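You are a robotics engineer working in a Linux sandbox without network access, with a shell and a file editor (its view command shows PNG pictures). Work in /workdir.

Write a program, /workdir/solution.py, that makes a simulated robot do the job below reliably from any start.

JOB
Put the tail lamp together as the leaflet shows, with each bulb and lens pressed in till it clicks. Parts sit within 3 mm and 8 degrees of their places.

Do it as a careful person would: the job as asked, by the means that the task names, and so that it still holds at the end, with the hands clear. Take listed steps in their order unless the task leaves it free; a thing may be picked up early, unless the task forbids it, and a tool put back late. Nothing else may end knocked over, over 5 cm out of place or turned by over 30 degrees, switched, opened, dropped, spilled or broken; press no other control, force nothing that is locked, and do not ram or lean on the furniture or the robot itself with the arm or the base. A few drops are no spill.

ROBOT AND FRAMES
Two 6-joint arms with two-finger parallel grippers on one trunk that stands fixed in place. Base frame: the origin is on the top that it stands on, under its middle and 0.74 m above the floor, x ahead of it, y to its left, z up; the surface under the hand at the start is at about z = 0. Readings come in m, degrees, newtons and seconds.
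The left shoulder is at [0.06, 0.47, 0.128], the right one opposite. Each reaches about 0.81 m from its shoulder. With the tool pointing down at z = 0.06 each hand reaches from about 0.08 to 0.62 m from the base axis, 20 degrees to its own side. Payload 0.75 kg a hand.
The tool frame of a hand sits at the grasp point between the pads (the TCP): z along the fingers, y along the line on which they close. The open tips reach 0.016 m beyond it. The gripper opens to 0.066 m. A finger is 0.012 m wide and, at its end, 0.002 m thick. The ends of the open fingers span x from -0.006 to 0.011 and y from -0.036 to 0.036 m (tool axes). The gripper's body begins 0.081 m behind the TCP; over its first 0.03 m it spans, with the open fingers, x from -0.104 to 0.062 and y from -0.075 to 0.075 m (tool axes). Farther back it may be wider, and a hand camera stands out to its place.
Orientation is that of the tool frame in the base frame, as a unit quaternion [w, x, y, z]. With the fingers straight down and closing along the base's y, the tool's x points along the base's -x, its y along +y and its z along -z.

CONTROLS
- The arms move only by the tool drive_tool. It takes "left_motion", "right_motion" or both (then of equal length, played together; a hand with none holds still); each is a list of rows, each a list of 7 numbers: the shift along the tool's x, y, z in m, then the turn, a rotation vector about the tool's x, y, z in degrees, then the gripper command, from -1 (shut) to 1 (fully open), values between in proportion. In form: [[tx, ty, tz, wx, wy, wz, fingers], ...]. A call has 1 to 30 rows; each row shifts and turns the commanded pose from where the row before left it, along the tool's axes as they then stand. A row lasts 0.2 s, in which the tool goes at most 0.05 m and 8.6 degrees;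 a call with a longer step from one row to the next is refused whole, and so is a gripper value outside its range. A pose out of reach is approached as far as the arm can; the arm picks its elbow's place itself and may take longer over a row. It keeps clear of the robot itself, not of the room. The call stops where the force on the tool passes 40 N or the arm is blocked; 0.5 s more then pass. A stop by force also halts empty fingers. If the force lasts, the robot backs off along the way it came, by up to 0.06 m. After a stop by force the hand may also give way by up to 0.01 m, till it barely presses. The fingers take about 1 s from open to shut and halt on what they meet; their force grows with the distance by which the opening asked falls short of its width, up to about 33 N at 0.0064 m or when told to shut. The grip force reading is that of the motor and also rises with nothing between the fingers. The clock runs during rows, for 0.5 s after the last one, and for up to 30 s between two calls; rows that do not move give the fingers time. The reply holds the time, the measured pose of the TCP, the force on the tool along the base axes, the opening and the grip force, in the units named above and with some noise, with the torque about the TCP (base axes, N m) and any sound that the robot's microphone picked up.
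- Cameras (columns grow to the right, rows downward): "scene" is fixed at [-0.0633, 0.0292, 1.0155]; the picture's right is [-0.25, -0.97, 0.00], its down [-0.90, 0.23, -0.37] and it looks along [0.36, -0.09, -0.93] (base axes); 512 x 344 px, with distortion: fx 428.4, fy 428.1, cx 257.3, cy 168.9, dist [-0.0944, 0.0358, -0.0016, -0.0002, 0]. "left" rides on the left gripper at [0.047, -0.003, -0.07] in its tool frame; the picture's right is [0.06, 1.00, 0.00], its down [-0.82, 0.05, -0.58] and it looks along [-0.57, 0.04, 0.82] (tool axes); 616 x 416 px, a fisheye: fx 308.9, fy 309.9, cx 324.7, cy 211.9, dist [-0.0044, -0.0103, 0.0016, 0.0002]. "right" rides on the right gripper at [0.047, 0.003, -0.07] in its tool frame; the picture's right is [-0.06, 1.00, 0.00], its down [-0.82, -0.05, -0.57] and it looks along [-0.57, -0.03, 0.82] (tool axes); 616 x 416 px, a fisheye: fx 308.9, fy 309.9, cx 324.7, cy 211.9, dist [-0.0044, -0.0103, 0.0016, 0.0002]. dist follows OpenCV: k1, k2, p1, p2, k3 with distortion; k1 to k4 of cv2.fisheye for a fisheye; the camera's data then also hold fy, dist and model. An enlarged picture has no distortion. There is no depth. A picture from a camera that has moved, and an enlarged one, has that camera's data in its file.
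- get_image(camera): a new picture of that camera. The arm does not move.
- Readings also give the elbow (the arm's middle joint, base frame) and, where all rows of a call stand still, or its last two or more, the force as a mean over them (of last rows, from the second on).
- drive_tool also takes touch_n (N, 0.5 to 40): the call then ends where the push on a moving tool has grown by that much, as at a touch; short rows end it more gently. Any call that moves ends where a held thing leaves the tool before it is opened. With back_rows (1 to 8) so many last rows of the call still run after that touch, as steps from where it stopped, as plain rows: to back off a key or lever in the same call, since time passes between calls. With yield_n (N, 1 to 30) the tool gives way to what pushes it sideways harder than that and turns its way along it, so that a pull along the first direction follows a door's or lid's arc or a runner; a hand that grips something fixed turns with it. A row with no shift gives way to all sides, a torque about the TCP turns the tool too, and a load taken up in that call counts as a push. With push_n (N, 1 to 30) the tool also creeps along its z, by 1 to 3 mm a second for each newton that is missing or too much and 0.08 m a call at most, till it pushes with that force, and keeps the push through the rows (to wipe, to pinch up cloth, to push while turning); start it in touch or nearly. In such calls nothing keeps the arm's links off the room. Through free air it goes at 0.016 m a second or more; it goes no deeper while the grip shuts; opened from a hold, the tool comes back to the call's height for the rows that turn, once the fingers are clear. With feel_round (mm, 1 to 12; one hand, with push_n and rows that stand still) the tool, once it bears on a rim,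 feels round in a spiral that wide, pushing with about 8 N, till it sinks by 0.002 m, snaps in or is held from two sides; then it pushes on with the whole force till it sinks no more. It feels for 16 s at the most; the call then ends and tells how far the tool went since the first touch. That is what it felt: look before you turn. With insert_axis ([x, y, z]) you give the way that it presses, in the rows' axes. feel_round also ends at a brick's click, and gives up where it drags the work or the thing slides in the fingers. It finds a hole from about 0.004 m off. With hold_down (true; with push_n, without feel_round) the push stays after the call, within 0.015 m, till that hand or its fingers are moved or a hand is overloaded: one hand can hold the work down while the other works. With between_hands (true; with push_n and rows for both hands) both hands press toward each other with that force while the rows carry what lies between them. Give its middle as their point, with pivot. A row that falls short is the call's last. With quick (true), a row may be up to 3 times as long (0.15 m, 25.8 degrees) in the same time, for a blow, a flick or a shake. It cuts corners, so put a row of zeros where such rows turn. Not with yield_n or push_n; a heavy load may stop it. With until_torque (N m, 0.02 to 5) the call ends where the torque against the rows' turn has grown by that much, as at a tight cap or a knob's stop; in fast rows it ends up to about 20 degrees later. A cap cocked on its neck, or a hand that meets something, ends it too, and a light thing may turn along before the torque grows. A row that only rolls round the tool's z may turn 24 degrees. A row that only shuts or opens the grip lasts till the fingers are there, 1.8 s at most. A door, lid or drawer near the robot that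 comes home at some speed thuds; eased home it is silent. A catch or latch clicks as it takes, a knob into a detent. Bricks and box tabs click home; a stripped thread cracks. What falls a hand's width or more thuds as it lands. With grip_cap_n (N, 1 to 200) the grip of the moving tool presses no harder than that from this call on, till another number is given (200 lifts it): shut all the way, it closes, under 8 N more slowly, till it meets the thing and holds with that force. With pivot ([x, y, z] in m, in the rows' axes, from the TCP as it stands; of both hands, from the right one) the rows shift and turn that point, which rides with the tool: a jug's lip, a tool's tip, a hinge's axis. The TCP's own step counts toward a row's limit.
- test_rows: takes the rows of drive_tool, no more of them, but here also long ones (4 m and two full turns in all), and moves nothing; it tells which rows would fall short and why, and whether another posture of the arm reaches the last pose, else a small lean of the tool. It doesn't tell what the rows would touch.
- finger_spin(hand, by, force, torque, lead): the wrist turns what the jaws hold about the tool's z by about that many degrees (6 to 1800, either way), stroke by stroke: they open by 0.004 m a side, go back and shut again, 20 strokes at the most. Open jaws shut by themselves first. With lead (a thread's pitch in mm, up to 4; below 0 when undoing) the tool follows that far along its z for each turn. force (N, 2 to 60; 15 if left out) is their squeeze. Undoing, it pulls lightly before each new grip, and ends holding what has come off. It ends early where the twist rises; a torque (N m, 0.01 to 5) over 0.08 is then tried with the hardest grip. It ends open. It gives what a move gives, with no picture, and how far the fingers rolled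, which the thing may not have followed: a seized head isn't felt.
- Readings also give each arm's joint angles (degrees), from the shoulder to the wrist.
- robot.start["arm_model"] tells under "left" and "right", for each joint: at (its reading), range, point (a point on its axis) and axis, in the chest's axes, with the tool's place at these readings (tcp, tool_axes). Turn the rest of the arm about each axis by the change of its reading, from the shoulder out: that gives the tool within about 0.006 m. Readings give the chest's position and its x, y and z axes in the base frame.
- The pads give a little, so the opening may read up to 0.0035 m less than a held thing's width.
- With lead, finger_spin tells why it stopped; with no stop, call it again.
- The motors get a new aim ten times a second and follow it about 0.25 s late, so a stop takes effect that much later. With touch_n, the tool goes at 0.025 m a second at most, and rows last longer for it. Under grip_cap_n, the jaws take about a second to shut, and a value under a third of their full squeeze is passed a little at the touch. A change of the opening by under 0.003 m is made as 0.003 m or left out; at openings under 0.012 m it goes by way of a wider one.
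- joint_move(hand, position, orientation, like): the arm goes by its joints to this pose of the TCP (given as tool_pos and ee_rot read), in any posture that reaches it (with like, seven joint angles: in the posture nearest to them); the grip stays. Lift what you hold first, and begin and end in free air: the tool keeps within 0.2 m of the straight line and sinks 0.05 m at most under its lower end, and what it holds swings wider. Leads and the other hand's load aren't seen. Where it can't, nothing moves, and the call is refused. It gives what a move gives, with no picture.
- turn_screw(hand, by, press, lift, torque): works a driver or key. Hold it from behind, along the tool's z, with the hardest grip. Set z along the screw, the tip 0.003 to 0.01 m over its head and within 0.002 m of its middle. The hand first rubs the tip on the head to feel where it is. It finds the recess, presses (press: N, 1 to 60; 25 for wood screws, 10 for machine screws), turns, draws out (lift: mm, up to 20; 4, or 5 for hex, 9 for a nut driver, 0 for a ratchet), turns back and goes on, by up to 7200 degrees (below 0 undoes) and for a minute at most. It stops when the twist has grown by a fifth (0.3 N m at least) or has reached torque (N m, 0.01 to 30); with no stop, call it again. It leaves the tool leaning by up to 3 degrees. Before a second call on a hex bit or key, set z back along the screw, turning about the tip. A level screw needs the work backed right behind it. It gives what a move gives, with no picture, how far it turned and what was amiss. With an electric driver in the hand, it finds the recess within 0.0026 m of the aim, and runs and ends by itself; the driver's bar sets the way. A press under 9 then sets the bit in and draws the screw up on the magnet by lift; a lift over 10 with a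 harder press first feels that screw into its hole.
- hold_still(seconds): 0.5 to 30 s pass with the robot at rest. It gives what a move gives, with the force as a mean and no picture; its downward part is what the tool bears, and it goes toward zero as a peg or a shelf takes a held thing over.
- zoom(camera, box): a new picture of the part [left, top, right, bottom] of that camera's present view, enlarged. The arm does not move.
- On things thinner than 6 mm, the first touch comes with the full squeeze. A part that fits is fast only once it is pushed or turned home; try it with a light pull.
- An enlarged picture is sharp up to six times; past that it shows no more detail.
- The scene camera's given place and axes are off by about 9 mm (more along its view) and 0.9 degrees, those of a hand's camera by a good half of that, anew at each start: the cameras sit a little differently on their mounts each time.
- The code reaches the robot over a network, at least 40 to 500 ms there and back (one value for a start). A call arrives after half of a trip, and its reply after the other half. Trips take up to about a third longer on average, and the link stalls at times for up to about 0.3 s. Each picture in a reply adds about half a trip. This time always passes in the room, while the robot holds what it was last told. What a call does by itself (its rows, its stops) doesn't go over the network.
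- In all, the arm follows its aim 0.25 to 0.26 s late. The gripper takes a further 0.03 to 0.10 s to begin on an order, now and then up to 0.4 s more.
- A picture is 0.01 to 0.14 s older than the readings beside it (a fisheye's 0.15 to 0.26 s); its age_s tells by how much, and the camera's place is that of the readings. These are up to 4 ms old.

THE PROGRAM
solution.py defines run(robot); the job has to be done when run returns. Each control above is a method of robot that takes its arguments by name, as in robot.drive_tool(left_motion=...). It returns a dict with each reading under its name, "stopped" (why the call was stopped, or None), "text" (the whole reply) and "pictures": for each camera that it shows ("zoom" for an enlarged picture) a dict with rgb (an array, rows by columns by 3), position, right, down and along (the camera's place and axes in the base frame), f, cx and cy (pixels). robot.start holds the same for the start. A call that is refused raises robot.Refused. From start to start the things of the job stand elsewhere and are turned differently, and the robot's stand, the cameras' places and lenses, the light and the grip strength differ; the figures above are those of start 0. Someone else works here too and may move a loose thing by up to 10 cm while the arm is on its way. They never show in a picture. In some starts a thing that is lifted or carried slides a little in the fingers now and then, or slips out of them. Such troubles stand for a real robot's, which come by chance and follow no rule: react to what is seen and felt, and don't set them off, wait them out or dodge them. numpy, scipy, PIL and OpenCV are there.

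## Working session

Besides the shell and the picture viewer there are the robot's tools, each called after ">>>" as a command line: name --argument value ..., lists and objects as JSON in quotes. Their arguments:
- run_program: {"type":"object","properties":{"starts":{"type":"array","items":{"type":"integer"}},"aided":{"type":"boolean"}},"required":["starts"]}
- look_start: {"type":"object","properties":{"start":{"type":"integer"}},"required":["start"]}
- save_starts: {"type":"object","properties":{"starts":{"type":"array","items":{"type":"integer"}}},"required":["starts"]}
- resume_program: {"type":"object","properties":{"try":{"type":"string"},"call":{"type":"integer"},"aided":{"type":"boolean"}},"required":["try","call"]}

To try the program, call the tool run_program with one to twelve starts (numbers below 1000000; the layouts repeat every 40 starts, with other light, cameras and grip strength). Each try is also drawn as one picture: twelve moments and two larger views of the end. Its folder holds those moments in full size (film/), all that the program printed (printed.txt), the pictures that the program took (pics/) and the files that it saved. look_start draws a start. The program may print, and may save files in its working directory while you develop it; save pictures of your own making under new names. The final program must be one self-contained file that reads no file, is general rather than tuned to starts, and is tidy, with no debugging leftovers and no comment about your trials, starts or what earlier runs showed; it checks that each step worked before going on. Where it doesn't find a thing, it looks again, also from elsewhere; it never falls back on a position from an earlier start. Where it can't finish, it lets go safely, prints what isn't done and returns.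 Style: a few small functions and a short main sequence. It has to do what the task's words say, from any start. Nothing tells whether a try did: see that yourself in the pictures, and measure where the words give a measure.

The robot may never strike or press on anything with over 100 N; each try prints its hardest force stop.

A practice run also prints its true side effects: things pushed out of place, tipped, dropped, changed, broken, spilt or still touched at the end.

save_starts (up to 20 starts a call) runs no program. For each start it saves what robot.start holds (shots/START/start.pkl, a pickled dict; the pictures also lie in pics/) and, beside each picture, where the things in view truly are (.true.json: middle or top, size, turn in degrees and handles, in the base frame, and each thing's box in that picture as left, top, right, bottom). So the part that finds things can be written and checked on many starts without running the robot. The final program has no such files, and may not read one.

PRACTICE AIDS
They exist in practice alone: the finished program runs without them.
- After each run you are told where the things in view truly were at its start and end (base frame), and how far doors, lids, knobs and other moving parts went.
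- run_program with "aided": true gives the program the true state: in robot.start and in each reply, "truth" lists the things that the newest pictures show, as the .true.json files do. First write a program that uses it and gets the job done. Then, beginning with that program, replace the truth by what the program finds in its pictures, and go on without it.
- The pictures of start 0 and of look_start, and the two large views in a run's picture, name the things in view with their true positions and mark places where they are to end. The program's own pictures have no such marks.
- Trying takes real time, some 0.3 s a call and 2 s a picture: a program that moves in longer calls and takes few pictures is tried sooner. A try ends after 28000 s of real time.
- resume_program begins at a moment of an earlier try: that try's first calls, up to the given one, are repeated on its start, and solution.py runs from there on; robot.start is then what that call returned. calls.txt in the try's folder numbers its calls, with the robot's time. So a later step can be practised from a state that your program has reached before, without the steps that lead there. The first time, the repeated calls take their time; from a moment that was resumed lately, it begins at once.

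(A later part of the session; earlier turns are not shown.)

```bash
cd /workdir && cat src/f_find.py src/g_plan.py
```

```text
# ---------------------------------------------------------------- finding things

LEVEL = np.array([10, 10, 1, 0.4, 0.4, 6])                   # the slack of a thing that stands on the table
LOOSE = np.array([15, 15, 15, 3, 3, 5])                      # the same, seen by a camera whose pose is in doubt
FREE = np.array([5, 5, 5, 15, 15, 8])                        # that of a thing that may lie at any slant


def turned(pose, yaws):
    return [shift(*pose[:3, 3]) @ turn('z', yaw) @ frame(pose[:3, :3]) for yaw in yaws]


def levelled(pose):
    return shift(*pose[:2, 3]) @ turn('z', heading(pose[:, 0]))


def best_fit(views, shape, guesses, slack, others=(), reaches=(6, 4, 2.5, 1.2, 0.6), **options):
    """The best fit from several guesses, each tried with a long and a short first reach."""
    return max((fit(views, shape, guess, slack, others, reaches[first:], **options) for guess in guesses for first in (0, 2)[:len(reaches) // 2]),
               key=lambda f: f.quality)


def unless_beaten(usual, unusual, margin):
    return unusual if unusual.quality > usual.quality + margin else usual


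def find_fixture(view, shape, guess, span, yaws, slack, cell, others=()):
    best = search(view, shape, turned(guess, yaws), span, cell)[0]
    return Fit(fit([view], shape, best.pose, slack, others, np.array([2.5, 1.5, 0.8, 0.4]) * cell).pose, best.quality)


def calibrate_mount(bench, arm):
    """Finds where the camera really sits by looking at the open fingers."""
    view, shape = bench.look(arm, apply(arm.tool, (0, 0, 10)), 46), Shape(fingers(WIDEST), 1.5)
    view.pose, view.arms, camera = arm.mount, (), arm.mount
    guesses = [camera @ shift(x, 0, z) @ inv(camera) for x in (-3, 3) for z in (-12, 0, 12)]
    found = best_fit([view], shape, guesses, np.array([3, 3, 8, 0.3, 0.3, 0.3]), axes=camera)
    arm.mount = inv(found.pose) @ camera
    log('mount', arm.name, found.quality, untwist(inv(camera) @ arm.mount))


def calibrate_joints(bench, sightings, mounts):
    """Finds the joints' zeros and the housing's pose that agree best with how the hands' cameras saw the housing."""
    def errors(x):
        housing = shift(*x[24:26]) @ turn('z', x[26])
        misses = [untwist(inv(housing) @ arm.fk(read + x[k:k + 6]) @ twist(x[k + 6:k + 12]) @ mounts[k // 12] @ seen)
                  / (0.5, 0.5, 0.5, 0.2, 0.2, 0.2) for arm, read, seen in sightings for k in [12 * bench.arms.index(arm)]]
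        return np.r_[np.ravel(misses), x[:24] / np.tile([2] * 6 + [0.4] * 6, 2)]

    x = least_squares(errors, np.r_[np.zeros(24), bench.housing[:2, 3], heading(bench.housing[:, 0])], loss='soft_l1').x
    for arm, mount, own in zip(bench.arms, mounts, x[:24].reshape(2, 12)):
        arm.zero, arm.usual_zero, arm.mount = own[:6], own[:6], twist(own[6:]) @ mount
    bench.things['housing'] = HOUSING, shift(*x[24:26]) @ turn('z', x[26])
    log('calibrated', x, np.sqrt((errors(x)[:-24].reshape(-1, 6) ** 2).mean(0)))


def calibrate(bench):
    """Each hand looks at the housing from several sides."""
    sightings, mounts = [], [arm.mount for arm in bench.arms]
    for arm in bench.arms:
        for yaw, lean, y, distance in ((0, 0, 40, 260), (-90, -25, 40, 200), (90, -30, 20, 220), (180, 25, 60, 190), (-90, 40, -30, 190)):
            point, wanted = apply(bench.housing, (0, y * arm.side, 25)), turn('z', yaw * arm.side) @ turn('y', lean) @ DOWN
            bench.vantage(arm, point, distance, lambda way, q: norm(untwist(inv(wanted) @ arm.fk(q))[3:]))
            view = bench.look(arm, point, 130)
            found = find_fixture(view, HOUSING, bench.housing, 60, range(-9, 10, 3), LOOSE, 2.5)
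            log('housing', arm.name, found.quality, untwist(inv(bench.housing) @ found.pose), view=view, pose=found.pose)
            if found.quality > 0.5:
                sightings.append((arm, arm.read, inv(view.pose) @ found.pose))
                calibrate_joints(bench, sightings, mounts)
        bench.park(arm)


def true_up(bench, arm, view):
    """Corrects an arm's pose, and that of a view by its camera, by where the view shows the housing; tells if it does."""
    def housing_near(*offsets):
        return best_fit([view], HOUSING, [shift(*view.pose[:3, :2] @ off) @ bench.housing for off in offsets], np.repeat(ENV('TS',(1.5, 0.5)), 3),
                        bench.bodies('housing'), (4, 2.5, 2.5, 1.2, 0.6), axes=shift(*apply(view.pose, (0, 0, 80))))

    found = unless_beaten(housing_near((0, 0)), housing_near((4, 0), (-4, 0), (0, 4), (0, -4)), ENV('TM',0.06))
    log('trued', found.quality, untwist(inv(bench.housing) @ found.pose), view=view, pose=found.pose)
    if found.quality > 0.5:
        arm.zero = arm.ik(bench.housing @ inv(found.pose) @ arm.tool) - arm.read
        view.pose, view.arms = arm.tool @ arm.mount, bench.screens(arm)
    return found.quality > 0.5


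def rib_bonus(views, part, pose):
    """Above zero if ribs show along the x of a lens's top in this pose, below zero if the top is seen without them."""
    half, view = part.shape.corners.max(0), max(views, key=lambda view: unit(view.eye - pose[:3, 3]) @ pose[:3, 2])
    if not part.is_lens or angle(view.eye - apply(pose, (0, 0, half[2])), pose[:3, 2]) > 60:
        return 0
    top = np.stack(np.broadcast_arrays(np.arange(-18, 19), np.arange(6 - half[1], half[1] - 6, 0.5)[:, None], half[2]), -1)
    tones, level = view.tones(view.project(apply(pose, top)), max(0.7, 0.4 * view.scale(pose[:3, 3])))
    contrast = np.percentile(abs(np.median(np.gradient(tones[..., 0], axis=0) / level, axis=1)), 70)
    return np.interp(contrast, (0.005, 0.04), (-0.1, 0.1))


def spot(bench, view, part, point, span, lie):
    """The places within span of a point where the view shows a part like this one that lies so, the likeliest first."""
    yaws = np.arange(0, part.period if abs(lie[2, 2]) > 0.99 else 360, 15 if part.is_bulb else 7.5)
    poses = shift(*point[:2]) @ turn('z', yaws) @ lie
    others = [body for name, body in bench.things.items()
              if name not in (part.name, 'housing', 'rack') and (name not in bench.fitted or body[0] is part.shape)]
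    places, white = [], np.median(view.rgb[::8, ::8], (0, 1))
    for pose, quality in search(view, part.shape, poses, span, 1.3 if part.is_bulb else 2):
        middle = apply(pose, part.shape.middle)
        inside = middle + (apply(pose, part.shape.points) - middle) * 0.7
        rgb = (view.rgb[tuple(np.clip(view.project(inside), 0, view.size - 1).astype(int).T[::-1])] + 5) / white
        tints = -np.diff(rgb) / rgb.sum(1, keepdims=True)
        tint = np.median(tints[tints.sum(1) >= np.median(tints.sum(1))], 0)
        sight = view.eye, unit(middle - view.eye)[None]
        if np.isinf(cast(others, *sight)[0][0]):
            likelihood = 1 if cast([bench.things['housing']], *sight)[1][0] in ('table', 'wood') else 0.75
            places.append(Fit(pose, quality * likelihood * (1 - 0.5 * min(1, (norm(tint - part.tint) / 0.3) ** 2))))
    return sorted(places, key=lambda f: -f.quality)


def overlook(bench, part, point, lies):
    """Looks down on a point with a hand's camera; gives the arm, and the likeliest poses of a part near there."""
    arm = bench.arms[int(point[1] < 0)]
    bench.park(bench.other(arm))
    bench.vantage(arm, point, 200, lambda way, q: angle(way, (0, 0, -1)))
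    view = bench.look(arm, point, 160)
    places = [place for lie in lies for place in spot(bench, view, part, point, 120, lie)[:2] if place.quality > 0.3]
    if len(lies) > 1:
        places = [Fit(found.pose, 0.8 * found.quality + 0.2 * place.quality) for place in places
                  for found in [best_fit([view], part.shape, [place.pose], FREE, bench.bodies(part.name))]]
    places.sort(key=lambda f: -f.quality)
    log('spot', part.name, len(lies), [(round(float(f.quality), 2), round(norm(apply(f.pose, part.shape.middle) - point))) for f in places[:5]], view=view, places=[tuple(f) for f in places])
    if not places or places[0].quality < 0.5:
        raise Trouble(f'the {part.name} is not here')
    return arm, [place.pose for place in places[:5 if len(lies) > 1 else 1]]


def examine(bench, part, views, poses, fallen):
    """The pose of a part that agrees best with close views of it."""
    others, sight = bench.bodies(part.name), unit(apply(poses[0], part.shape.middle) - views[0].eye)
    if fallen or part.is_bulb:
        poses = [shift(*sight / sight[2] * rise) @ pose for pose in poses for rise in ((-8, 0, 8) if fallen else (0, 10))]
    slack = FREE if fallen or part.is_bulb else LEVEL
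    fits = [best_fit(views, part.shape, [pose], slack, others, play=1) for pose in poses]
    found = max(fits, key=lambda f: f.quality + max(rib_bonus(views, part, f.pose @ turn('z', yaw)) for yaw in (0, 90)))
    yaws = range(0, 180, 20) if part.is_bulb else range(0, 180, part.period)
    fits = [best_fit(views, part.shape, [found.pose @ turn('z', yaw)], slack, others, (2.5, 1.2, 0.6), play=1) for yaw in yaws]
    return max(fits, key=lambda f: f.quality + rib_bonus(views, part, f.pose))


def inspect(bench, part, point, fallen):
    """Looks for a part near a point, and finds how it lies; gives the views that show it."""
    for _ in range(2):
        arm, poses = overlook(bench, part, point, [part.resting(), *(part.tumbles() if fallen else ())])
        before, point = point, apply(poses[0], part.shape.middle)
        if norm((point - before)[:2]) < 40:
            break
    views, known = [bench.look(arm, point, part.shape.radius + 20)], bench.pose(part)
    if fallen or part.is_bulb:
        sight, length = unit(point - views[0].eye), poses[0][:3, 2] * part.is_bulb
        bench.put(part, poses[0])
        bench.vantage(arm, point, 140 + part.shape.radius, lambda way, q: abs(angle(way, sight) - 40) + 30 * abs(way @ length), part.shape.radius)
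        views.append(bench.look(arm, point, part.shape.radius + 20))
    found = examine(bench, part, views, poses, fallen)
    ribs = rib_bonus(views, part, found.pose)
    log('examined', part.name, found.quality, ribs, apply(found.pose, part.shape.middle), found.pose[2, :3], views=views, pose=found.pose, poses=poses, fallen=fallen)
    is_rack = clearance([(part.shape, found.pose)], [bench.things['rack']]) < -3
    if found.quality < (0.72 if fallen or part.is_bulb else 0.8) or ribs < 0 or is_rack:
        bench.put(part, known)
        raise Trouble(f'this is not the {part.name}')
    bench.put(part, found.pose)
    return views


def scan(bench):
    """Enlarged views of the whole table by the scene's camera, each with its middle."""
    for arm in bench.arms:
        bench.park(arm)
    return [(bench.look(None, point, 230), point) for point in np.array(list(product((100, 400), (-340, 0, 340), [0])))]


def sightings(bench, part, tiles):
    return sorted((place for view, point in tiles for place in spot(bench, view, part, point, 190, part.resting())),
                  key=lambda f: -f.quality)


def places_to_look(bench, part):
    """Where a part was last seen, then where the scene's camera shows its like, then the housing and all the table."""
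    yield bench.middle(part)
    yield from (apply(place.pose, part.shape.middle) for place in sightings(bench, part, scan(bench))[:3])
    yield from (apply(bench.housing, (0, y, 25)) for y in (70, -70))
    yield from np.array(list(product((280, 100, 450), (400, -400, 200, -200, 0), [10])))


def find(bench, part):
    """Finds a part. One that was never gripped is looked for everywhere as it rests before it is as it may have fallen."""
    for ways in [(False, True)] if part.name in bench.handled else [(False,), (True,)]:
        for point in places_to_look(bench, part):
            for fallen in ways:
                with suppress(Trouble):
                    return inspect(bench, part, point, fallen)
    raise Trouble('did not find the ' + part.name)


def survey(bench):
    """Finds all that is on the table, and the errors of the arms and cameras."""
    for arm in bench.arms:
        arm.anchor()
        arm.follow([np.r_[arm.q[0], PARK[1:5], arm.q[5]], PARK])
        calibrate_mount(bench, arm)
    view = bench.look(None, np.array((280, 0, 0)), 300)
    seen = levelled(find_fixture(view, HOUSING, shift(280), 150, range(-21, 22, 3), LEVEL, 2).pose)
    view = bench.look(None, apply(seen, (200, 0, 0)), 400)
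    leaflet = levelled(find_fixture(view, LEAFLET, seen @ shift(240), 200, range(-24, 25, 3), LEVEL, 4).pose)
    bench.things = {'housing': (HOUSING, seen), 'leaflet': (LEAFLET, leaflet @ shift(-30))}
    calibrate(bench)
    bench.scene.pose = bench.housing @ inv(seen) @ bench.scene.pose
    for name, shape, guess, point, span in (('leaflet', LEAFLET, bench.housing @ inv(seen) @ leaflet, (-96, 0, 0), 24),
                                            ('rack', RACK, bench.housing @ shift(-90, 250), (0, 0, 20), 100)):
        bench.vantage(bench.arms[0], apply(guess, point), 330, lambda way, q: angle(way, (0.6, 0, -1)), 100)
        view = bench.look(bench.arms[0], apply(guess, point), 260)
        found = find_fixture(view, shape, guess, span, range(-9, 10, 3), LEVEL, 3)
        log('fixture', name, found.quality, untwist(inv(guess) @ found.pose), found.pose[:2, 3], view=view, pose=found.pose)
        bench.things[name] = shape, levelled(found.pose)
    tiles = scan(bench)
    for part in sorted(PARTS, key=lambda part: -part.shape.radius):
        bench.put(part, sightings(bench, part, tiles)[0].pose)
    log('scanned', views=[view for view, _ in tiles])
    for part in sorted(PARTS, key=lambda part: bench.middle(part)[1]):
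        with suppress(Trouble):
            find(bench, part)
    for left, right in (PARTS[2:4], PARTS[5:7]):
        if bench.middle(left)[1] < bench.middle(right)[1]:
            bench.things[left.name], bench.things[right.name] = bench.things[right.name], bench.things[left.name]
    log('surveyed')


# ---------------------------------------------------------------- choosing grasps

PAD, BACK = 2.1, 50                                          # the fingertips' middle along the tool's x; the run-up to a grasp
Grip = namedtuple('Grip', 'holds costs width gap')           # tool poses on a part, the width they pinch, the opening before
Carry = namedtuple('Carry', 'cost arm hold grip goal is_seat')


def clears_table(tools, gap):
    return (tools[..., 2, :3] @ hand_shape(gap).corners.T).min(-1) + tools[..., 2, 3] > 1


def pinches(pose, across, width, gap, bites, cost=0, side=0, yaw=0, slide=0):
    """Holds that close along the y of across, at any lean, and that tilt, turn and slide off it by up to so much."""
    steps, up = np.linspace(-1, 1, 7), (pose @ across)[2]
    leans = 5 * (round(heading(up[[2, 0]]) / 5) + np.arange(-13, 14))
    askew = np.unique([(side * u, yaw * v, slide * w) for u in steps for v in steps for w in steps[::3] if u * u + v * v <= 1], axis=0)
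    side, yaw, slide, lean, flip, bite = np.array([(*a, *b) for a in askew for b in product(leans, (0, 180), bites)]).T
    holds = (across @ shift(slide) @ turn('x', side) @ turn('z', yaw) @ turn('y', lean) @ turn('z', flip)
             @ DOWN @ shift(-PAD, 0, bite - TIP))
    costs = cost + np.hypot(side, yaw) / 2 + abs(slide) / 8 + 8 * (1 - bite / bites[0])
    keep = np.union1d(np.flatnonzero(clears_table(pose @ holds, gap)), [0])
    return Grip(holds[keep], costs[keep], width, gap)


def grips(part, pose):
    """The ways to hold a part that lies so: first the plain one, then makeshifts that only serve to shift it."""
    width, bites = part.width, part.bites
    if part.is_bulb:
        up, length = turn('z', heading(pose[2])) @ turn('y', 90), round(2 * part.shape.middle[2])
        yield pinches(pose, shift(z=part.grip) @ up, width, width + 12, bites, side=21)
        yield pinches(pose, shift(z=part.grip) @ up, width, width + 6, bites, 6, side=33, yaw=18)
        yield pinches(pose, shift(z=length / 2) @ up @ turn('z', 90), length, length + 10, bites, 10, side=9, yaw=12)
        return
    across = shift(z=part.grip) @ turn('z', 90)
    yield pinches(pose, across, width, min(WIDEST, width + 14), bites)
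    if part.shape is INDICATOR_LENS:
        yield pinches(pose, shift(z=part.grip), width - 2, WIDEST, bites, 2, side=18, yaw=18)
    yield pinches(pose, across, width, WIDEST, bites, 2, side=15, yaw=18, slide=part.shape.corners[:, 1].max() - 18)
    if part.shape is not REFLECTOR:
        yield pinches(pose, shift(*part.shape.middle) @ turn('x', 90), 2 * part.shape.middle[2], WIDEST, bites, 10)
    elif pose[2, 2] > 0:
        yield from (pinches(pose, shift(0, y, 24.5), 2, 14, (2,), 10, yaw=9, slide=8) for y in (-47, 47))


def strain(arm, tools, gap):
    """How awkward it is to come to, and to lift from, each of these tool poses; infinite where that cannot be done."""
    q = arm.ik(np.stack([tools @ shift(z=-BACK), tools, shift(z=BACK + 8) @ tools]))
    spare = np.minimum(q - arm.zero - LOW, HIGH - q + arm.zero).min(0)
    cost = 10 * (np.maximum(0, 1 - spare / (4, 10, 25, 20, 30, 25)) ** 2).sum(-1) + 20 * (1 + tools[..., 2, 2]) + arm.dread(q[1])
    return np.where((spare > 0.6).all(-1) & (np.ptp(q, axis=0) < 60).all(-1) & clears_table(tools, gap), cost, np.inf)


def crowding(bench, arm, part, tool, gap):
    """What it costs that other things lie near the hand on its way to and from a tool pose."""
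    path = arm.ik(np.array([tool @ shift(z=-BACK), tool @ shift(z=-BACK / 3), tool, shift(z=BACK / 2) @ tool]))
    obstacles = [(ROOM, np.eye(4)), *bench.bodies(part.name)]
    room = clearance([body for q in path for body in arm.bodies(q, gap)], obstacles, 6)
    return 6 - room if room > 0.9 else 150 - 40 * room if room > -2 else np.inf


def effort(bench, part, poses, grip):
    """The cost, for each arm, of each hold on the part in these poses; only the 300 likeliest are tried."""
    tools = poses[..., None, :, :] @ grip.holds
    rough = np.array([strain(arm, tools, grip.gap) for arm in bench.arms])
    costs = np.full(rough.shape, np.inf)
    for index in zip(*np.unravel_index(np.argsort(rough + grip.costs, None)[:min(300, np.isfinite(rough).sum())], rough.shape)):
        costs[index] = rough[index] + crowding(bench, bench.arms[index[0]], part, tools[index[1:]], grip.gap)
    return costs


def least(costs):
    return np.unravel_index(costs.argmin(), costs.shape)


def best_holds(grip, costs, count):
    best = np.argsort(costs.min(0))[:min(count, max(1, np.isfinite(costs).any(0).sum()))]
    return grip._replace(holds=grip.holds[best], costs=grip.costs[best]), costs[:, best]


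def free_spots(bench, part):
    """Places on the table with room for a part, the nearest to the housing first."""
    disc = Shape([('free', block(part.shape.radius, part.shape.radius, 0, 20, 0.6 * part.shape.radius))], 8)
    spots = [shift(x, y) for x in range(110, 480, 35) for y in range(-385, 386, 35)]
    spots = [spot for spot in spots if clearance([(disc, spot)], bench.bodies(part.name)) > 22]
    return np.array(sorted(spots, key=lambda spot: norm((spot - bench.housing)[:2, 3] * (1, 0.5)))[:50])


def lay_downs(part, pose):
    """The poses in which a part that lay so may be put down, each with its cost. One that is upside down first goes on its end."""
    if part.is_bulb:
        return [(part.resting(90 - heading(pose[2]) + change), abs(change) / 5) for change in (0, -20, 20, -40, 40)]
    end = 75 if part.shape is REFLECTOR else 90
    return [(part.resting(), 0)] + [(part.lying(turn('x', tilt)), 300) for tilt in (-end, end) if pose[2, 2] < 0.8]


def relays(bench, part, pose, grip, costs):
    """Carries from a pose to a free spot, each with the cost of getting the part from there to its seat added."""
    spots, seats = free_spots(bench, part), bench.seats(part, part.release)
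    for lie, extra in lay_downs(part, pose):
        poses = (spots[:, None] @ turn('z', range(0, 360, 24)) @ lie).reshape(-1, 4, 4)
        goals = shift(z=0.5 + min(extra, 8) / 2) @ poses
        onward = next(grips(part, lie))
        onward, onward_costs = best_holds(onward, onward.costs + effort(bench, part, seats, onward).min(1), 30)
        detour = sum(norm((poses - end)[:, None, :2, 3], axis=2) for end in (pose, seats[0])) / 150
        there = costs[:, None] + detour + np.array([strain(arm, goals[:, None] @ grip.holds, grip.gap) for arm in bench.arms])
        away = onward_costs[:, None] + np.array([strain(arm, poses[:, None] @ onward.holds, onward.gap) for arm in bench.arms])
        hopeless = 200 + norm((poses - seats[0])[:, :2, 3], axis=1)
        for n in np.argsort(there.min((0, 2)) + np.minimum(away.min((0, 2)), hopeless))[:25]:
            (a, g), (b, h) = least(there[:, n]), least(away[:, n])
            rest = min(hopeless[n], away[b, n, h] + crowding(bench, bench.arms[b], part, poses[n] @ onward.holds[h], onward.gap))
            cost = there[a, n, g] + crowding(bench, bench.arms[a], part, goals[n] @ grip.holds[g], grip.gap) + rest
            yield Carry(cost + extra, bench.arms[a], grip.holds[g], grip, goals[n], False)


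def plan(bench, part, patience):
    """The best carry for a part: straight to its seat if that costs less than patience, else maybe to a free spot."""
    pose, seats, ways = bench.pose(part), bench.seats(part, part.release), grips(part, bench.pose(part))
    grip = next(ways)
    costs = grip.costs + effort(bench, part, pose, grip)
    direct = costs[:, None] + effort(bench, part, seats, grip._replace(costs=costs.min(0)))
    hand, way, hold = least(direct)
    tumbled = not part.is_bulb and pose[2, 2] < 0.8
    carries = [Carry(np.inf if tumbled else direct.min(), bench.arms[hand], grip.holds[hold], grip, seats[way], True)]
    if carries[0].cost > patience:
        makeshifts = [(other, other.costs + effort(bench, part, pose, other)) for other in (ways if costs.min() > 20 else ())]
        grip, costs = min([(grip, costs), *makeshifts], key=lambda pair: pair[1].min())
        carries += relays(bench, part, pose, *best_holds(grip, costs, 200 if tumbled else 60))
    carry = min(carries, key=lambda c: c.cost)
    if np.isinf(carry.cost):
        raise Trouble('found no way to take hold of the ' + part.name)
    return carry
```

```bash
cd /workdir && cat src/h_work.py src/z_log.py; cat sm.py lw.sh replay.py
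```

```text
# ---------------------------------------------------------------- handling the parts

Load = namedtuple('Load', 'part pose source')                # what a hand holds, its pose on the tool, and the carry back


def holds_on(arm):
    return -5 < arm.gap - arm.load.source.grip.width < 6


def check_hold(arm):
    if not holds_on(arm):
        raise Trouble('the fingers do not hold the ' + arm.load.part.name)


def let_go(bench, arm):
    """Opens the fingers and draws them back; on a bulb they open only a little, lest they wedge in the reflector."""
    part, grip = arm.load.part, arm.load.source.grip
    bench.put(part, bench.pose(part))
    arm.grip(grip.width + 4.5 if part.is_bulb else grip.gap)
    arm.load = None
    arm.glide(arm.tool @ shift(z=-BACK))


def take(bench, part, carry, views):
    """Looks at the part once more from close by, grasps it and lifts it."""
    arm, before = carry.arm, bench.pose(part)
    bench.park(bench.other(arm))
    bench.travel(arm, arm.ik(before @ carry.hold @ shift(z=-BACK)))
    arm.grip(carry.grip.gap)
    view = bench.look(arm, bench.middle(part), part.shape.radius + 20)
    slack = np.array([3, 3, 1.5, 4, 4, 3] if part.is_bulb else [3, 3, 1, 0.5, 0.5, 2])
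    alone = best_fit([view], part.shape, [before], slack, bench.bodies(part.name))
    found = fit([view, *views], part.shape, alone.pose, slack, bench.bodies(part.name), (3, 1.5, 0.7), play=1.5)
    log('pregrasp', part.name, alone.quality, found.quality, untwist(inv(before) @ found.pose), views=[view], pose=found.pose)
    if alone.quality < 0.6:
        raise Trouble(f'the {part.name} is not where it was')
    bench.put(part, found.pose)
    tool = shift(*apply(found.pose, (0, 0, part.grip)) - apply(before, (0, 0, part.grip))) @ before @ carry.hold
    back, run_up = -tool[:3, 2], min(carry.grip.width / 2, 25) + 10
    bench.handled.add(part.name)
    arm.settle(shift(*back * run_up) @ tool, 1.5, back * 8)
    arm.settle(tool, 1, back * run_up, 3)
    arm.grip(0, grip_cap_n=part.squeeze)
    hold = inv(found.pose) @ arm.tool
    arm.load = Load(part, shift(y=hold[:3, 1] @ (hold - carry.hold)[:3, 3]) @ inv(hold), carry._replace(goal=found.pose))
    log('gripped', part.name, arm.gap, arm.reply[arm.name + '_finger_force'], untwist(inv(tool) @ arm.tool))
    if not holds_on(arm):
        let_go(bench, arm)
        raise Trouble('the fingers missed the ' + part.name)
    arm.glide(shift(z=BACK) @ arm.tool)
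    check_hold(arm)


def set_down(bench, carry):
    """Lays the held part down gently, however it may have slid in the fingers."""
    arm, tool, corners = carry.arm, carry.goal @ carry.hold, carry.arm.load.part.shape.corners
    tool = shift(z=max(0, apply(carry.goal, corners)[:, 2].min() - apply(tool @ arm.load.pose, corners)[:, 2].min())) @ tool
    bench.park(bench.other(arm))
    bench.travel(arm, arm.ik(shift(z=BACK) @ tool))
    arm.settle(shift(z=10) @ tool, 2)
    arm.glide(tool, 3)
    let_go(bench, arm)


def watch(bench, arm, goal):
    """Brings the other hand's camera to see the held part go to its goal, over a corner; gives the arms that see it."""
    part, tool = arm.load.part, goal @ inv(arm.load.pose)
    point = apply(goal, (0, 0, part.entry + 4 - part.release))
    own = unit(point - (arm.tool @ arm.mount)[:3, 3])
    later = [body for pose in (tool, tool @ shift(z=-BACK)) for body in arm.bodies(arm.ik(pose), WIDEST)]

    def cost(way, _):
        squareness = abs(np.cos(np.radians(2 * heading(way @ goal[:3, :3]))))
        return abs(angle(way, (0, 0, -1)) - 55) + abs(angle(way, own) - 90) / 2 + 30 * squareness ** 2

    with suppress(Trouble):
        bench.vantage(bench.other(arm), point, 120 + part.shape.radius, cost, 8 if part.is_bulb else part.shape.radius, later)
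        return [arm, bench.other(arm)]
    return [arm]


def wedge_roll(view, pose):
    """How far an amber bulb is turned about its axis from this pose, by how its wedge's faces and wires lie across a view."""
    across = np.arange(-75, 76) / 10
    strip = apply(pose @ turn('z', heading(apply(inv(pose), view.eye))), grid(0, across, np.arange(3.5, 7.6, 0.25)))
    profile = view.tones(view.project(strip), 0.7)[0].mean(1)[12:-12]

    def misfit(roll):
        seen = cast([(AMBER_WEDGE, pose @ turn('z', roll))], view.eye, unit(strip.mean(1) - view.eye))[1]
        zones = [seen == name for name in ('face', 'side', 'wire')] + [(seen == 'table') & (across * s > 0) for s in (-1, 1)]
        shifted = sliding_window_view(gaussian_filter1d(np.float32(zones), 3).T, len(profile), 0).swapaxes(1, 2)
        return norm(shifted @ np.linalg.pinv(shifted) @ profile - profile, axis=(1, 2)).min() * (1 + (roll / 60) ** 2)

    return min(np.arange(-39, 40, 1.5), key=misfit)


def measure(bench, arm, lookers):
    """Finds anew how the part sits in the hand, as the cameras of these arms see it against the housing.

    It may well have slid, and a bulb may have rolled; that it has tilted is believed only if that looks clearly better.
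    A lens hides the housing from the hand that holds it.
    """
    part = arm.load.part
    check_hold(arm)
    if ENV('RESET',0):
        for a in lookers: a.zero=a.usual_zero
    views = [bench.look(looker, apply(bench.pose(part), (0, 0, 5)), part.shape.radius + 50) for looker in lookers]
    trued = [(looker is not arm or not part.is_lens) and true_up(bench, looker, view) for looker, view in zip(lookers, views)]

    def part_near(guesses, slack, reaches=(4, 2.5, 1.2, 0.6)):
        return best_fit(views if trued[0] or not trued[-1] else views[::-1], part.shape, guesses, np.array(slack),
                        bench.bodies(part.name), reaches, play=0.3 if all(trued) else ENV('PLAY2',0.8))

    pose, slack = bench.pose(part), (1, 1, 2, 2, 2, 4) if part.shape is STOP_BULB else (1, 1, 2, 0.05, 0.05, 0.05)
    found = part_near(shift(z=range(5, -21, -5)) @ pose, slack)
    if part.shape is STOP_BULB:
        found = unless_beaten(found, part_near(found.pose @ turn('z', (-35, -22, -11, 11, 22, 35)), slack, (2.5, 1.2, 0.6)), 0.03)
    tilted = part_near([found.pose, pose], (3, 3, 3, 6, 6, 5), (6, 4, 2.5, 1.2, 0.6))
    log('knocked', found.quality, tilted.quality)
    pose, quality = unless_beaten(found, tilted, 0.08)
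    if part.shape is AMBER_BULB and pose[2, 3] > part.entry and len(views) > 1:
        pose = pose @ turn('z', wedge_roll(views[1], pose))
    log('measured', part.name, quality, untwist(inv(bench.pose(part)) @ pose), untwist(inv(bench.housing) @ pose), views=views, pose=pose)
    if quality < 0.55:
        raise Trouble(f'could not see how the {part.name} sits in the hand')
    arm.load = arm.load._replace(pose=inv(arm.tool) @ pose)
    return pose


def line_up(bench, arm, goal, height, lookers, tolerance):
    """Brings the held part to a height over its goal, correcting by what the cameras see."""
    part = arm.load.part
    above = shift(z=height - part.release) @ goal
    for _ in range(4):
        path = arm.ik(np.array([above, goal]) @ inv(arm.load.pose))
        if not all(arm.reaches(q) and clearance(arm.bodies(q), bench.obstacles(arm)) > -3 for q in path):
            raise Trouble(f'the {part.name} sits too far askew in the hand')
        arm.settle(above @ inv(arm.load.pose), 0.7 * tolerance)
        miss = untwist(inv(above) @ measure(bench, arm, lookers))
        if norm(miss[:2]) < tolerance and norm(miss[3:]) < (5 if part.is_bulb else 2):
            return


def is_in(bench, part, pose, height):
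    """Whether a part in this pose is in its place, with no corner of its foot higher than this."""
    miss = untwist(inv(bench.home(part) @ shift(z=part.grip / 2)) @ pose @ shift(z=part.grip / 2))
    foot = apply(pose, part.shape.corners[part.shape.corners[:, 2] == 0])
    return foot[:, 2].max() < height and norm(miss[:2]) < 3.5 and norm(miss[3:6 - part.is_bulb]) < (12 if part.is_bulb else 5)


def insert(bench, part, carry):
    """Lowers the held part into its place, and lets go only when it is seen to be in."""
    arm = carry.arm
    bench.travel(arm, arm.ik(shift(z=part.hover - part.release) @ carry.goal @ carry.hold))
    check_hold(arm)
    lookers = watch(bench, arm, carry.goal)
    measure(bench, arm, lookers)
    line_up(bench, arm, carry.goal, part.hover, lookers, 2)
    for aside in ((0, 0), (0, 0), (1, 0), (-1, 0), (0, 1), (0, -1)):
        goal = shift(*aside) @ carry.goal
        line_up(bench, arm, goal, part.entry + 4, lookers, 0.9)
        bench.link.snaps = 0
        arm.glide(shift(z=-1) @ goal @ inv(arm.load.pose), 3, 2)
        log('lowered', arm.reply[arm.name + '_force'], (bench.pose(part) - carry.goal)[:3, 3])
        if is_in(bench, part, measure(bench, arm, lookers), part.release + 3):
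            return let_go(bench, arm)
        arm.glide(shift(z=part.entry + 4 - bench.pose(part)[2, 3]) @ arm.tool)
    raise Trouble(f'the {part.name} did not go in')


def check_place(bench, part, arm):
    bench.put(part, bench.home(part))
    view = bench.look(arm, bench.middle(part), part.shape.radius + 50)
    true_up(bench, arm, view)
    found = best_fit([view], part.shape, [bench.pose(part)], np.array([1, 1, 2, 2, 2, 2]), bench.bodies(part.name))
    log('in place', part.name, found.quality, untwist(inv(bench.pose(part)) @ found.pose), views=[view], pose=found.pose)
    if found.quality < (0.72 if part.shape is REFLECTOR else 0.58) or not is_in(bench, part, found.pose, part.seat + 4.5):
        raise Trouble(f'the {part.name} is not in its place')


def press(bench, part):
    """Presses on top of a part with the fingertips, harder and harder, till it snaps in. The reflector only lies in its place."""
    gap, top = 7 if part.is_bulb else 30, shift(z=part.shape.corners[:, 2].max() - part.is_bulb)
    tools = bench.seats(part, part.seat + 1)[0] @ top @ turn('z', range(0, 360, 15)) @ DOWN @ shift(-PAD, 0, -TIP)
    hand, way = least(np.array([strain(arm, tools, gap) + [crowding(bench, arm, part, tool, gap) for tool in tools] for arm in bench.arms]))
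    arm, tool = bench.arms[hand], tools[way]
    bench.park(bench.other(arm))
    bench.travel(arm, arm.ik(shift(z=25) @ tool))
    check_place(bench, part, arm)
    if part.shape is REFLECTOR or bench.link.snaps:
        return
    arm.grip(gap, grip_cap_n=200)
    arm.settle(shift(z=5) @ tool)
    with suppress(Trouble):
        for push in range(4, 33, 4):
            arm.glide(shift(z=-3) @ tool, 3, push)
            log('press', push, arm.reply[arm.name + '_force'], untwist(inv(tool) @ arm.tool)[:3], bench.link.snaps)
            if bench.link.snaps:
                break
    arm.opening = 45
    arm.glide(shift(z=30) @ tool)
    if not bench.link.snaps:
        raise Trouble(f'the {part.name} did not snap in')


def free_hands(bench):
    """Raises and opens both hands; what one still holds is first laid on a free spot."""
    for arm in sorted(bench.arms, key=lambda arm: bool(arm.load)):
        if arm.load and arm.gap < 1.5 and not holds_on(arm):
            bench.put(arm.load.part, shift(z=15 - bench.middle(arm.load.part)[2]) @ bench.pose(arm.load.part))
            arm.load = None
        if arm.tool[2, 3] < 110:
            arm.glide(shift(z=40) @ arm.tool)
        if arm.load:
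            part, _, source = arm.load
            grip = source.grip._replace(holds=source.hold[None], costs=np.zeros(1))
            costs = np.array([[0 if each is arm else np.inf] for each in bench.arms])
            set_down(bench, min(source._replace(cost=1000), *relays(bench, part, source.goal, grip, costs), key=lambda c: c.cost))
        if arm.opening < WIDEST:
            arm.grip(WIDEST)


def advance(bench, part, patience):
    """Brings a part to its place and presses it in, or else lays it on a free spot from which that is easier."""
    free_hands(bench)
    views = find(bench, part)
    if not is_in(bench, part, bench.pose(part), part.seat + 4.5):
        carry = plan(bench, part, patience)
        log('plan', part.name, carry.arm.name, carry.is_seat, carry.cost, carry.grip.width, round(angle((bench.pose(part) @ carry.hold)[:3, 2], (0, 0, -1))), round(angle((carry.goal @ carry.hold)[:3, 2], (0, 0, -1))), carry.goal[:3, 3])
        take(bench, part, carry, views)
        if not carry.is_seat:
            return set_down(bench, carry)
        insert(bench, part, carry)
    press(bench, part)
    bench.link.snaps = 0
    bench.fitted.add(part.name)


def install(bench, part):
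    """Fits a part; after a mishap, begins anew."""
    for attempt in range(12):
        try:
            advance(bench, part, 30 + 15 * attempt)
        except Trouble as trouble:
            log('TROUBLE', part.name, trouble)
        if part.name in bench.fitted:
            return
    raise Trouble(f'could not put the {part.name} in')


def run(robot):
    robot = Spy(robot)
    bench = Bench(robot)
    try:
        survey(bench)
        for part in PARTS:
            install(bench, part)
    except Trouble as trouble:
        print(f'Not done: {", ".join(part.name for part in PARTS if part.name not in bench.fitted)} ({trouble}).')
    with suppress(Trouble):
        free_hands(bench)
    for arm in bench.arms:
        with suppress(Trouble):
            bench.park(arm)


import pickle
np.set_printoptions(precision=1,suppress=True,linewidth=200)
LOG=[];BENCH=[];CLOCK=[None];TEXT=open('log.txt','w');PK=open('log.pkl','wb')
def log(*a,view=None,views=None,show=False,**k):
    t=CLOCK[0].time if CLOCK[0] else 0
    a=tuple(str(x) if isinstance(x,Exception) else x for x in a)
    if a[0]=='tint': return
    if a[0]=='moved': pickle.dump(dict(tag=a,line=f'{CLOCK[0].calls} moved',views=[],**k),PK); return
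    line=f'{CLOCK[0].calls if CLOCK[0] else 0} {t:.0f}s '+' '.join(str(round(x,2)) if isinstance(x,float) else str(x) for x in a)
    if a[0] in('measured','in place','examined') and CLOCK[0].truth:
        c=apply(k['pose'],[p for p in PARTS if p.name==a[1]][0].shape.middle); T=[t for t in CLOCK[0].truth if a[1].replace('left ','').replace('right ','') in t['name']]
        if T: t=min(T,key=lambda t:norm(np.array(t['centre'])*1000-c)); line+=f" TRUE {(np.array(t['centre'])*1000).round()} {t['yaw']} {t['tilt']} {t['foot_top_z']}"
    TEXT.write(line+'\n'); TEXT.flush()
    if show: print(line)
    LOG.append(dict(tag=a,line=line,views=[(v.call,v.pose.copy()) for v in (views or ([view] if view else []))],arms=[(a.q,a.gap) for a in BENCH[0].arms] if BENCH else None,zeros=[a.zero for a in BENCH[0].arms] if BENCH else None,mounts=[a.mount for a in BENCH[0].arms] if BENCH else None,things={n:b[1] for n,b in BENCH[0].bodies_by_name().items()} if BENCH else None,true=CLOCK[0].truth if CLOCK[0] else None,**k))
    pickle.dump(LOG[-1],PK); PK.flush()
class Spy:
    def __init__(s,robot): s.r=robot; s.start=robot.start; s.Refused=robot.Refused; s.calls=0; s.time=0; s.truth={}; CLOCK[0]=s; s.see(robot.start)
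    def see(s,r):
        s.time=r.get('time_s',s.time)
        if r.get('truth'): s.truth=r['truth']
    def __getattr__(s,n):
        def f(**k):
            r=getattr(s.r,n)(**k); s.calls+=1; s.see(r)
            for p in r.get('pictures',{}).values(): p['call']=s.calls
            x=[l for l in r['text'].split('\n') if not l.startswith(('left_','right_','chest','time_s','right joints','left joints','head pan'))]
            if x and n not in('zoom','get_image','test_rows'): log('told',n,x)
            return r
        return f
_init=View.__init__
def _vinit(self,picture,pose,arms=()): _init(self,picture,pose,arms); self.call=picture.get('call',0)
View.__init__=_vinit
_binit=Bench.__init__
def _bi(self,robot): _binit(self,robot); BENCH[:]=[self]
Bench.__init__=_bi
_run=run
def run(robot):
    import traceback
    try: _run(robot)
    except Exception as e: TEXT.write(traceback.format_exc()); TEXT.flush(); print('CRASH',repr(e)[:100])
# short summary of runs: python3 sm.py 027
import sys,glob,re
for d in sorted(glob.glob(f'/workdir/runs/{sys.argv[1]}_*'),key=lambda d:int(d.split('start')[1])):
    out=[];cur=None
    for l in open(d+'/log.txt'):
        w=l.split()
        if len(w)<3 or not w[0].isdigit(): out.append('!'+l.strip()[:80]); continue
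        t=w[2]
        if t=='plan':
            m=re.match(r'.* plan (.*) (left|right) (True|False) (\S+) (\S+) (\d+) (\d+)',l); n=''.join(x[0] for x in m[1].split())
            out.append(('| '+n+':' if n!=cur else '')+f"{m[2][0]}{'S' if m[3]=='True' else 'r'}{float(m[4]):.0f}"); cur=n
        elif t=='lowered': out.append('v')
        elif t=='measured': out.append('.')
        elif t=='press' and w[-1]!='0': out.append('P'+w[3])
        elif t=='TROUBLE': out.append(f"[{w[0]} {' '.join(w[3:])[-44:]}]")
        elif t=='DROP': out.append(f"<{w[0]} {' '.join(w[2:])}>")
        elif t=='examined' and float(re.search(r'[a-z] ([\d.]+) ',l)[1])<.72: out.append('x')
        elif t=='spot' and not re.search(r'[a-z] 1 \[',l): out.append('F')
    print(d.split('start')[1],w[1] if len(w)>1 else '',' '.join(out).replace(' .','.').replace(' v','v'))
# usage: lw.sh run from to
awk -v a=$2 -v b=$3 '$1>=a && $1<=b' runs/$1/log.txt | grep -v " calibrated \|s housing \| mount \|head pan\|stops so far${4:+\|$4}" | sed 's/^\([0-9]*\) [0-9]*s/\1/; s/left \|right //; s/ *\[ */[/g; s/ *\]/]/g' | tr -s ' ' | cut -c1-${W:-190}
# python3 replay.py name 'run-glob' part-substring  -> replays measure() on recorded insertions
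from mlib import *
from multiprocessing import Pool
def episodes(run):
    L=entries(run); ep=None; T=[]
    for e in L:
        t=e['tag'][0]
        if t=='plan': plan=e
        if t=='gripped': ep=dict(run=run,grip=e,plan=plan,ms=[],low=0); yield ep
        if t=='trued': T.append(e)
        if t=='lowered': ep['low']+=1
        if t=='measured':
            e['raw']=T[-len(e['views']):]; e['part']=[p for p in PARTS if p.name==e['tag'][1]][0]; e['low']=ep['low']; ep['ms'].append(e)
def setup(ep):
    b=bench_at(ep['grip'],3); arm=b.arms[ep['plan']['tag'][2]=='right']; part=ep['ms'][0]['part']
    x=[e for e in entries(ep['run']) if e['tag'][0]=='calibrated'][-1]['tag'][1]
    for a,own in zip(b.arms,x[:24].reshape(2,12)): a.usual_zero=own[:6]
    pose=inv(arm.tool)@ep['grip']['things'][part.name]
    src=Carry(0,arm,inv(pose),Grip(None,None,part.width,part.width+12),None,True)
    arm.load=Load(part,pose,src) if len(Load._fields)==3 else Load(part,pose,src,pose)
    for a in b.arms: a.zero=a.usual_zero
    return b,arm,part
def prepare(b,arm,e):
    r=e['raw'][0]
    for a,(q,gap),z in zip(b.arms,r['arms'],r['zeros']): a.read=q-z; a.gap=gap
    lookers=[arm,b.other(arm)][:len(e['raw'])]
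    def look(a,point,radius):
        v=View(pic(e['raw'][lookers.index(a)]['files'][0]),a.tool@a.mount,b.screens(a)); seen.append(v); return v
    seen=[]; b.look=look
    return lookers,seen
def replay(ep):
    if isinstance(ep,int): ep=eps[ep]
    b,arm,part=setup(ep); out=[]; logs=[]
    NS['log']=lambda *a,**k:logs.append(a)
    for e in ep['ms'][:int(os.environ.get('N',9))]:
        lookers,seen=prepare(b,arm,e); logs.clear(); t=time.time()
        blind=error(e,b.pose(part))
        try: pose=measure(b,arm,lookers)
        except Trouble: pose=b.pose(part)
        out.append(dict(run=ep['run'],call=int(e['line'].split()[0]),part=part.name,low=e['low'],old=error(e,e['pose']),new=error(e,pose),blind=blind,logs=[tuple(x) for x in logs],pose=pose,time=time.time()-t,views=[v.pose for v in seen]))
    return out
def report(R):
    R=[m for ep in R for m in ep if m['old'] is not None and m['new'] is not None]
    for name in ('reflector','stop bulb','amber bulb','stop lens','indicator'):
        for low in (0,1):
            M=[m for m in R if name in m['part'] and (m['low']>0)==low]
            for k in ('old','new') if M else ():
                x=abs(np.array([m[k] for m in M])); f=lambda v:' '.join('%4.1f'%p for p in np.percentile(v,(50,90,100)))
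                print(f"{name:10} low{low} {k} n{len(M):3} lat {f(norm(x[:,:2],axis=1))} | z {f(x[:,2])} | yaw {f(x[:,3])} | tilt {f(x[:,4])}", '| t %.1f'%np.mean([m['time'] for m in M]) if k=='new' else '')
if __name__=='__main__':
    eps=[ep for g in sys.argv[2].split(',') for run in sorted(glob.glob('runs/'+g)) for ep in list(episodes(run[5:])) if ep['ms'] and any(s in ep['ms'][0]['tag'][1] for s in sys.argv[3].split(','))]
    with Pool(2) as p: R=p.map(replay,range(len(eps)),1)
    pickle.dump(R,open(f'/tmp/replay_{sys.argv[1]}.pkl','wb')); report(R)
```

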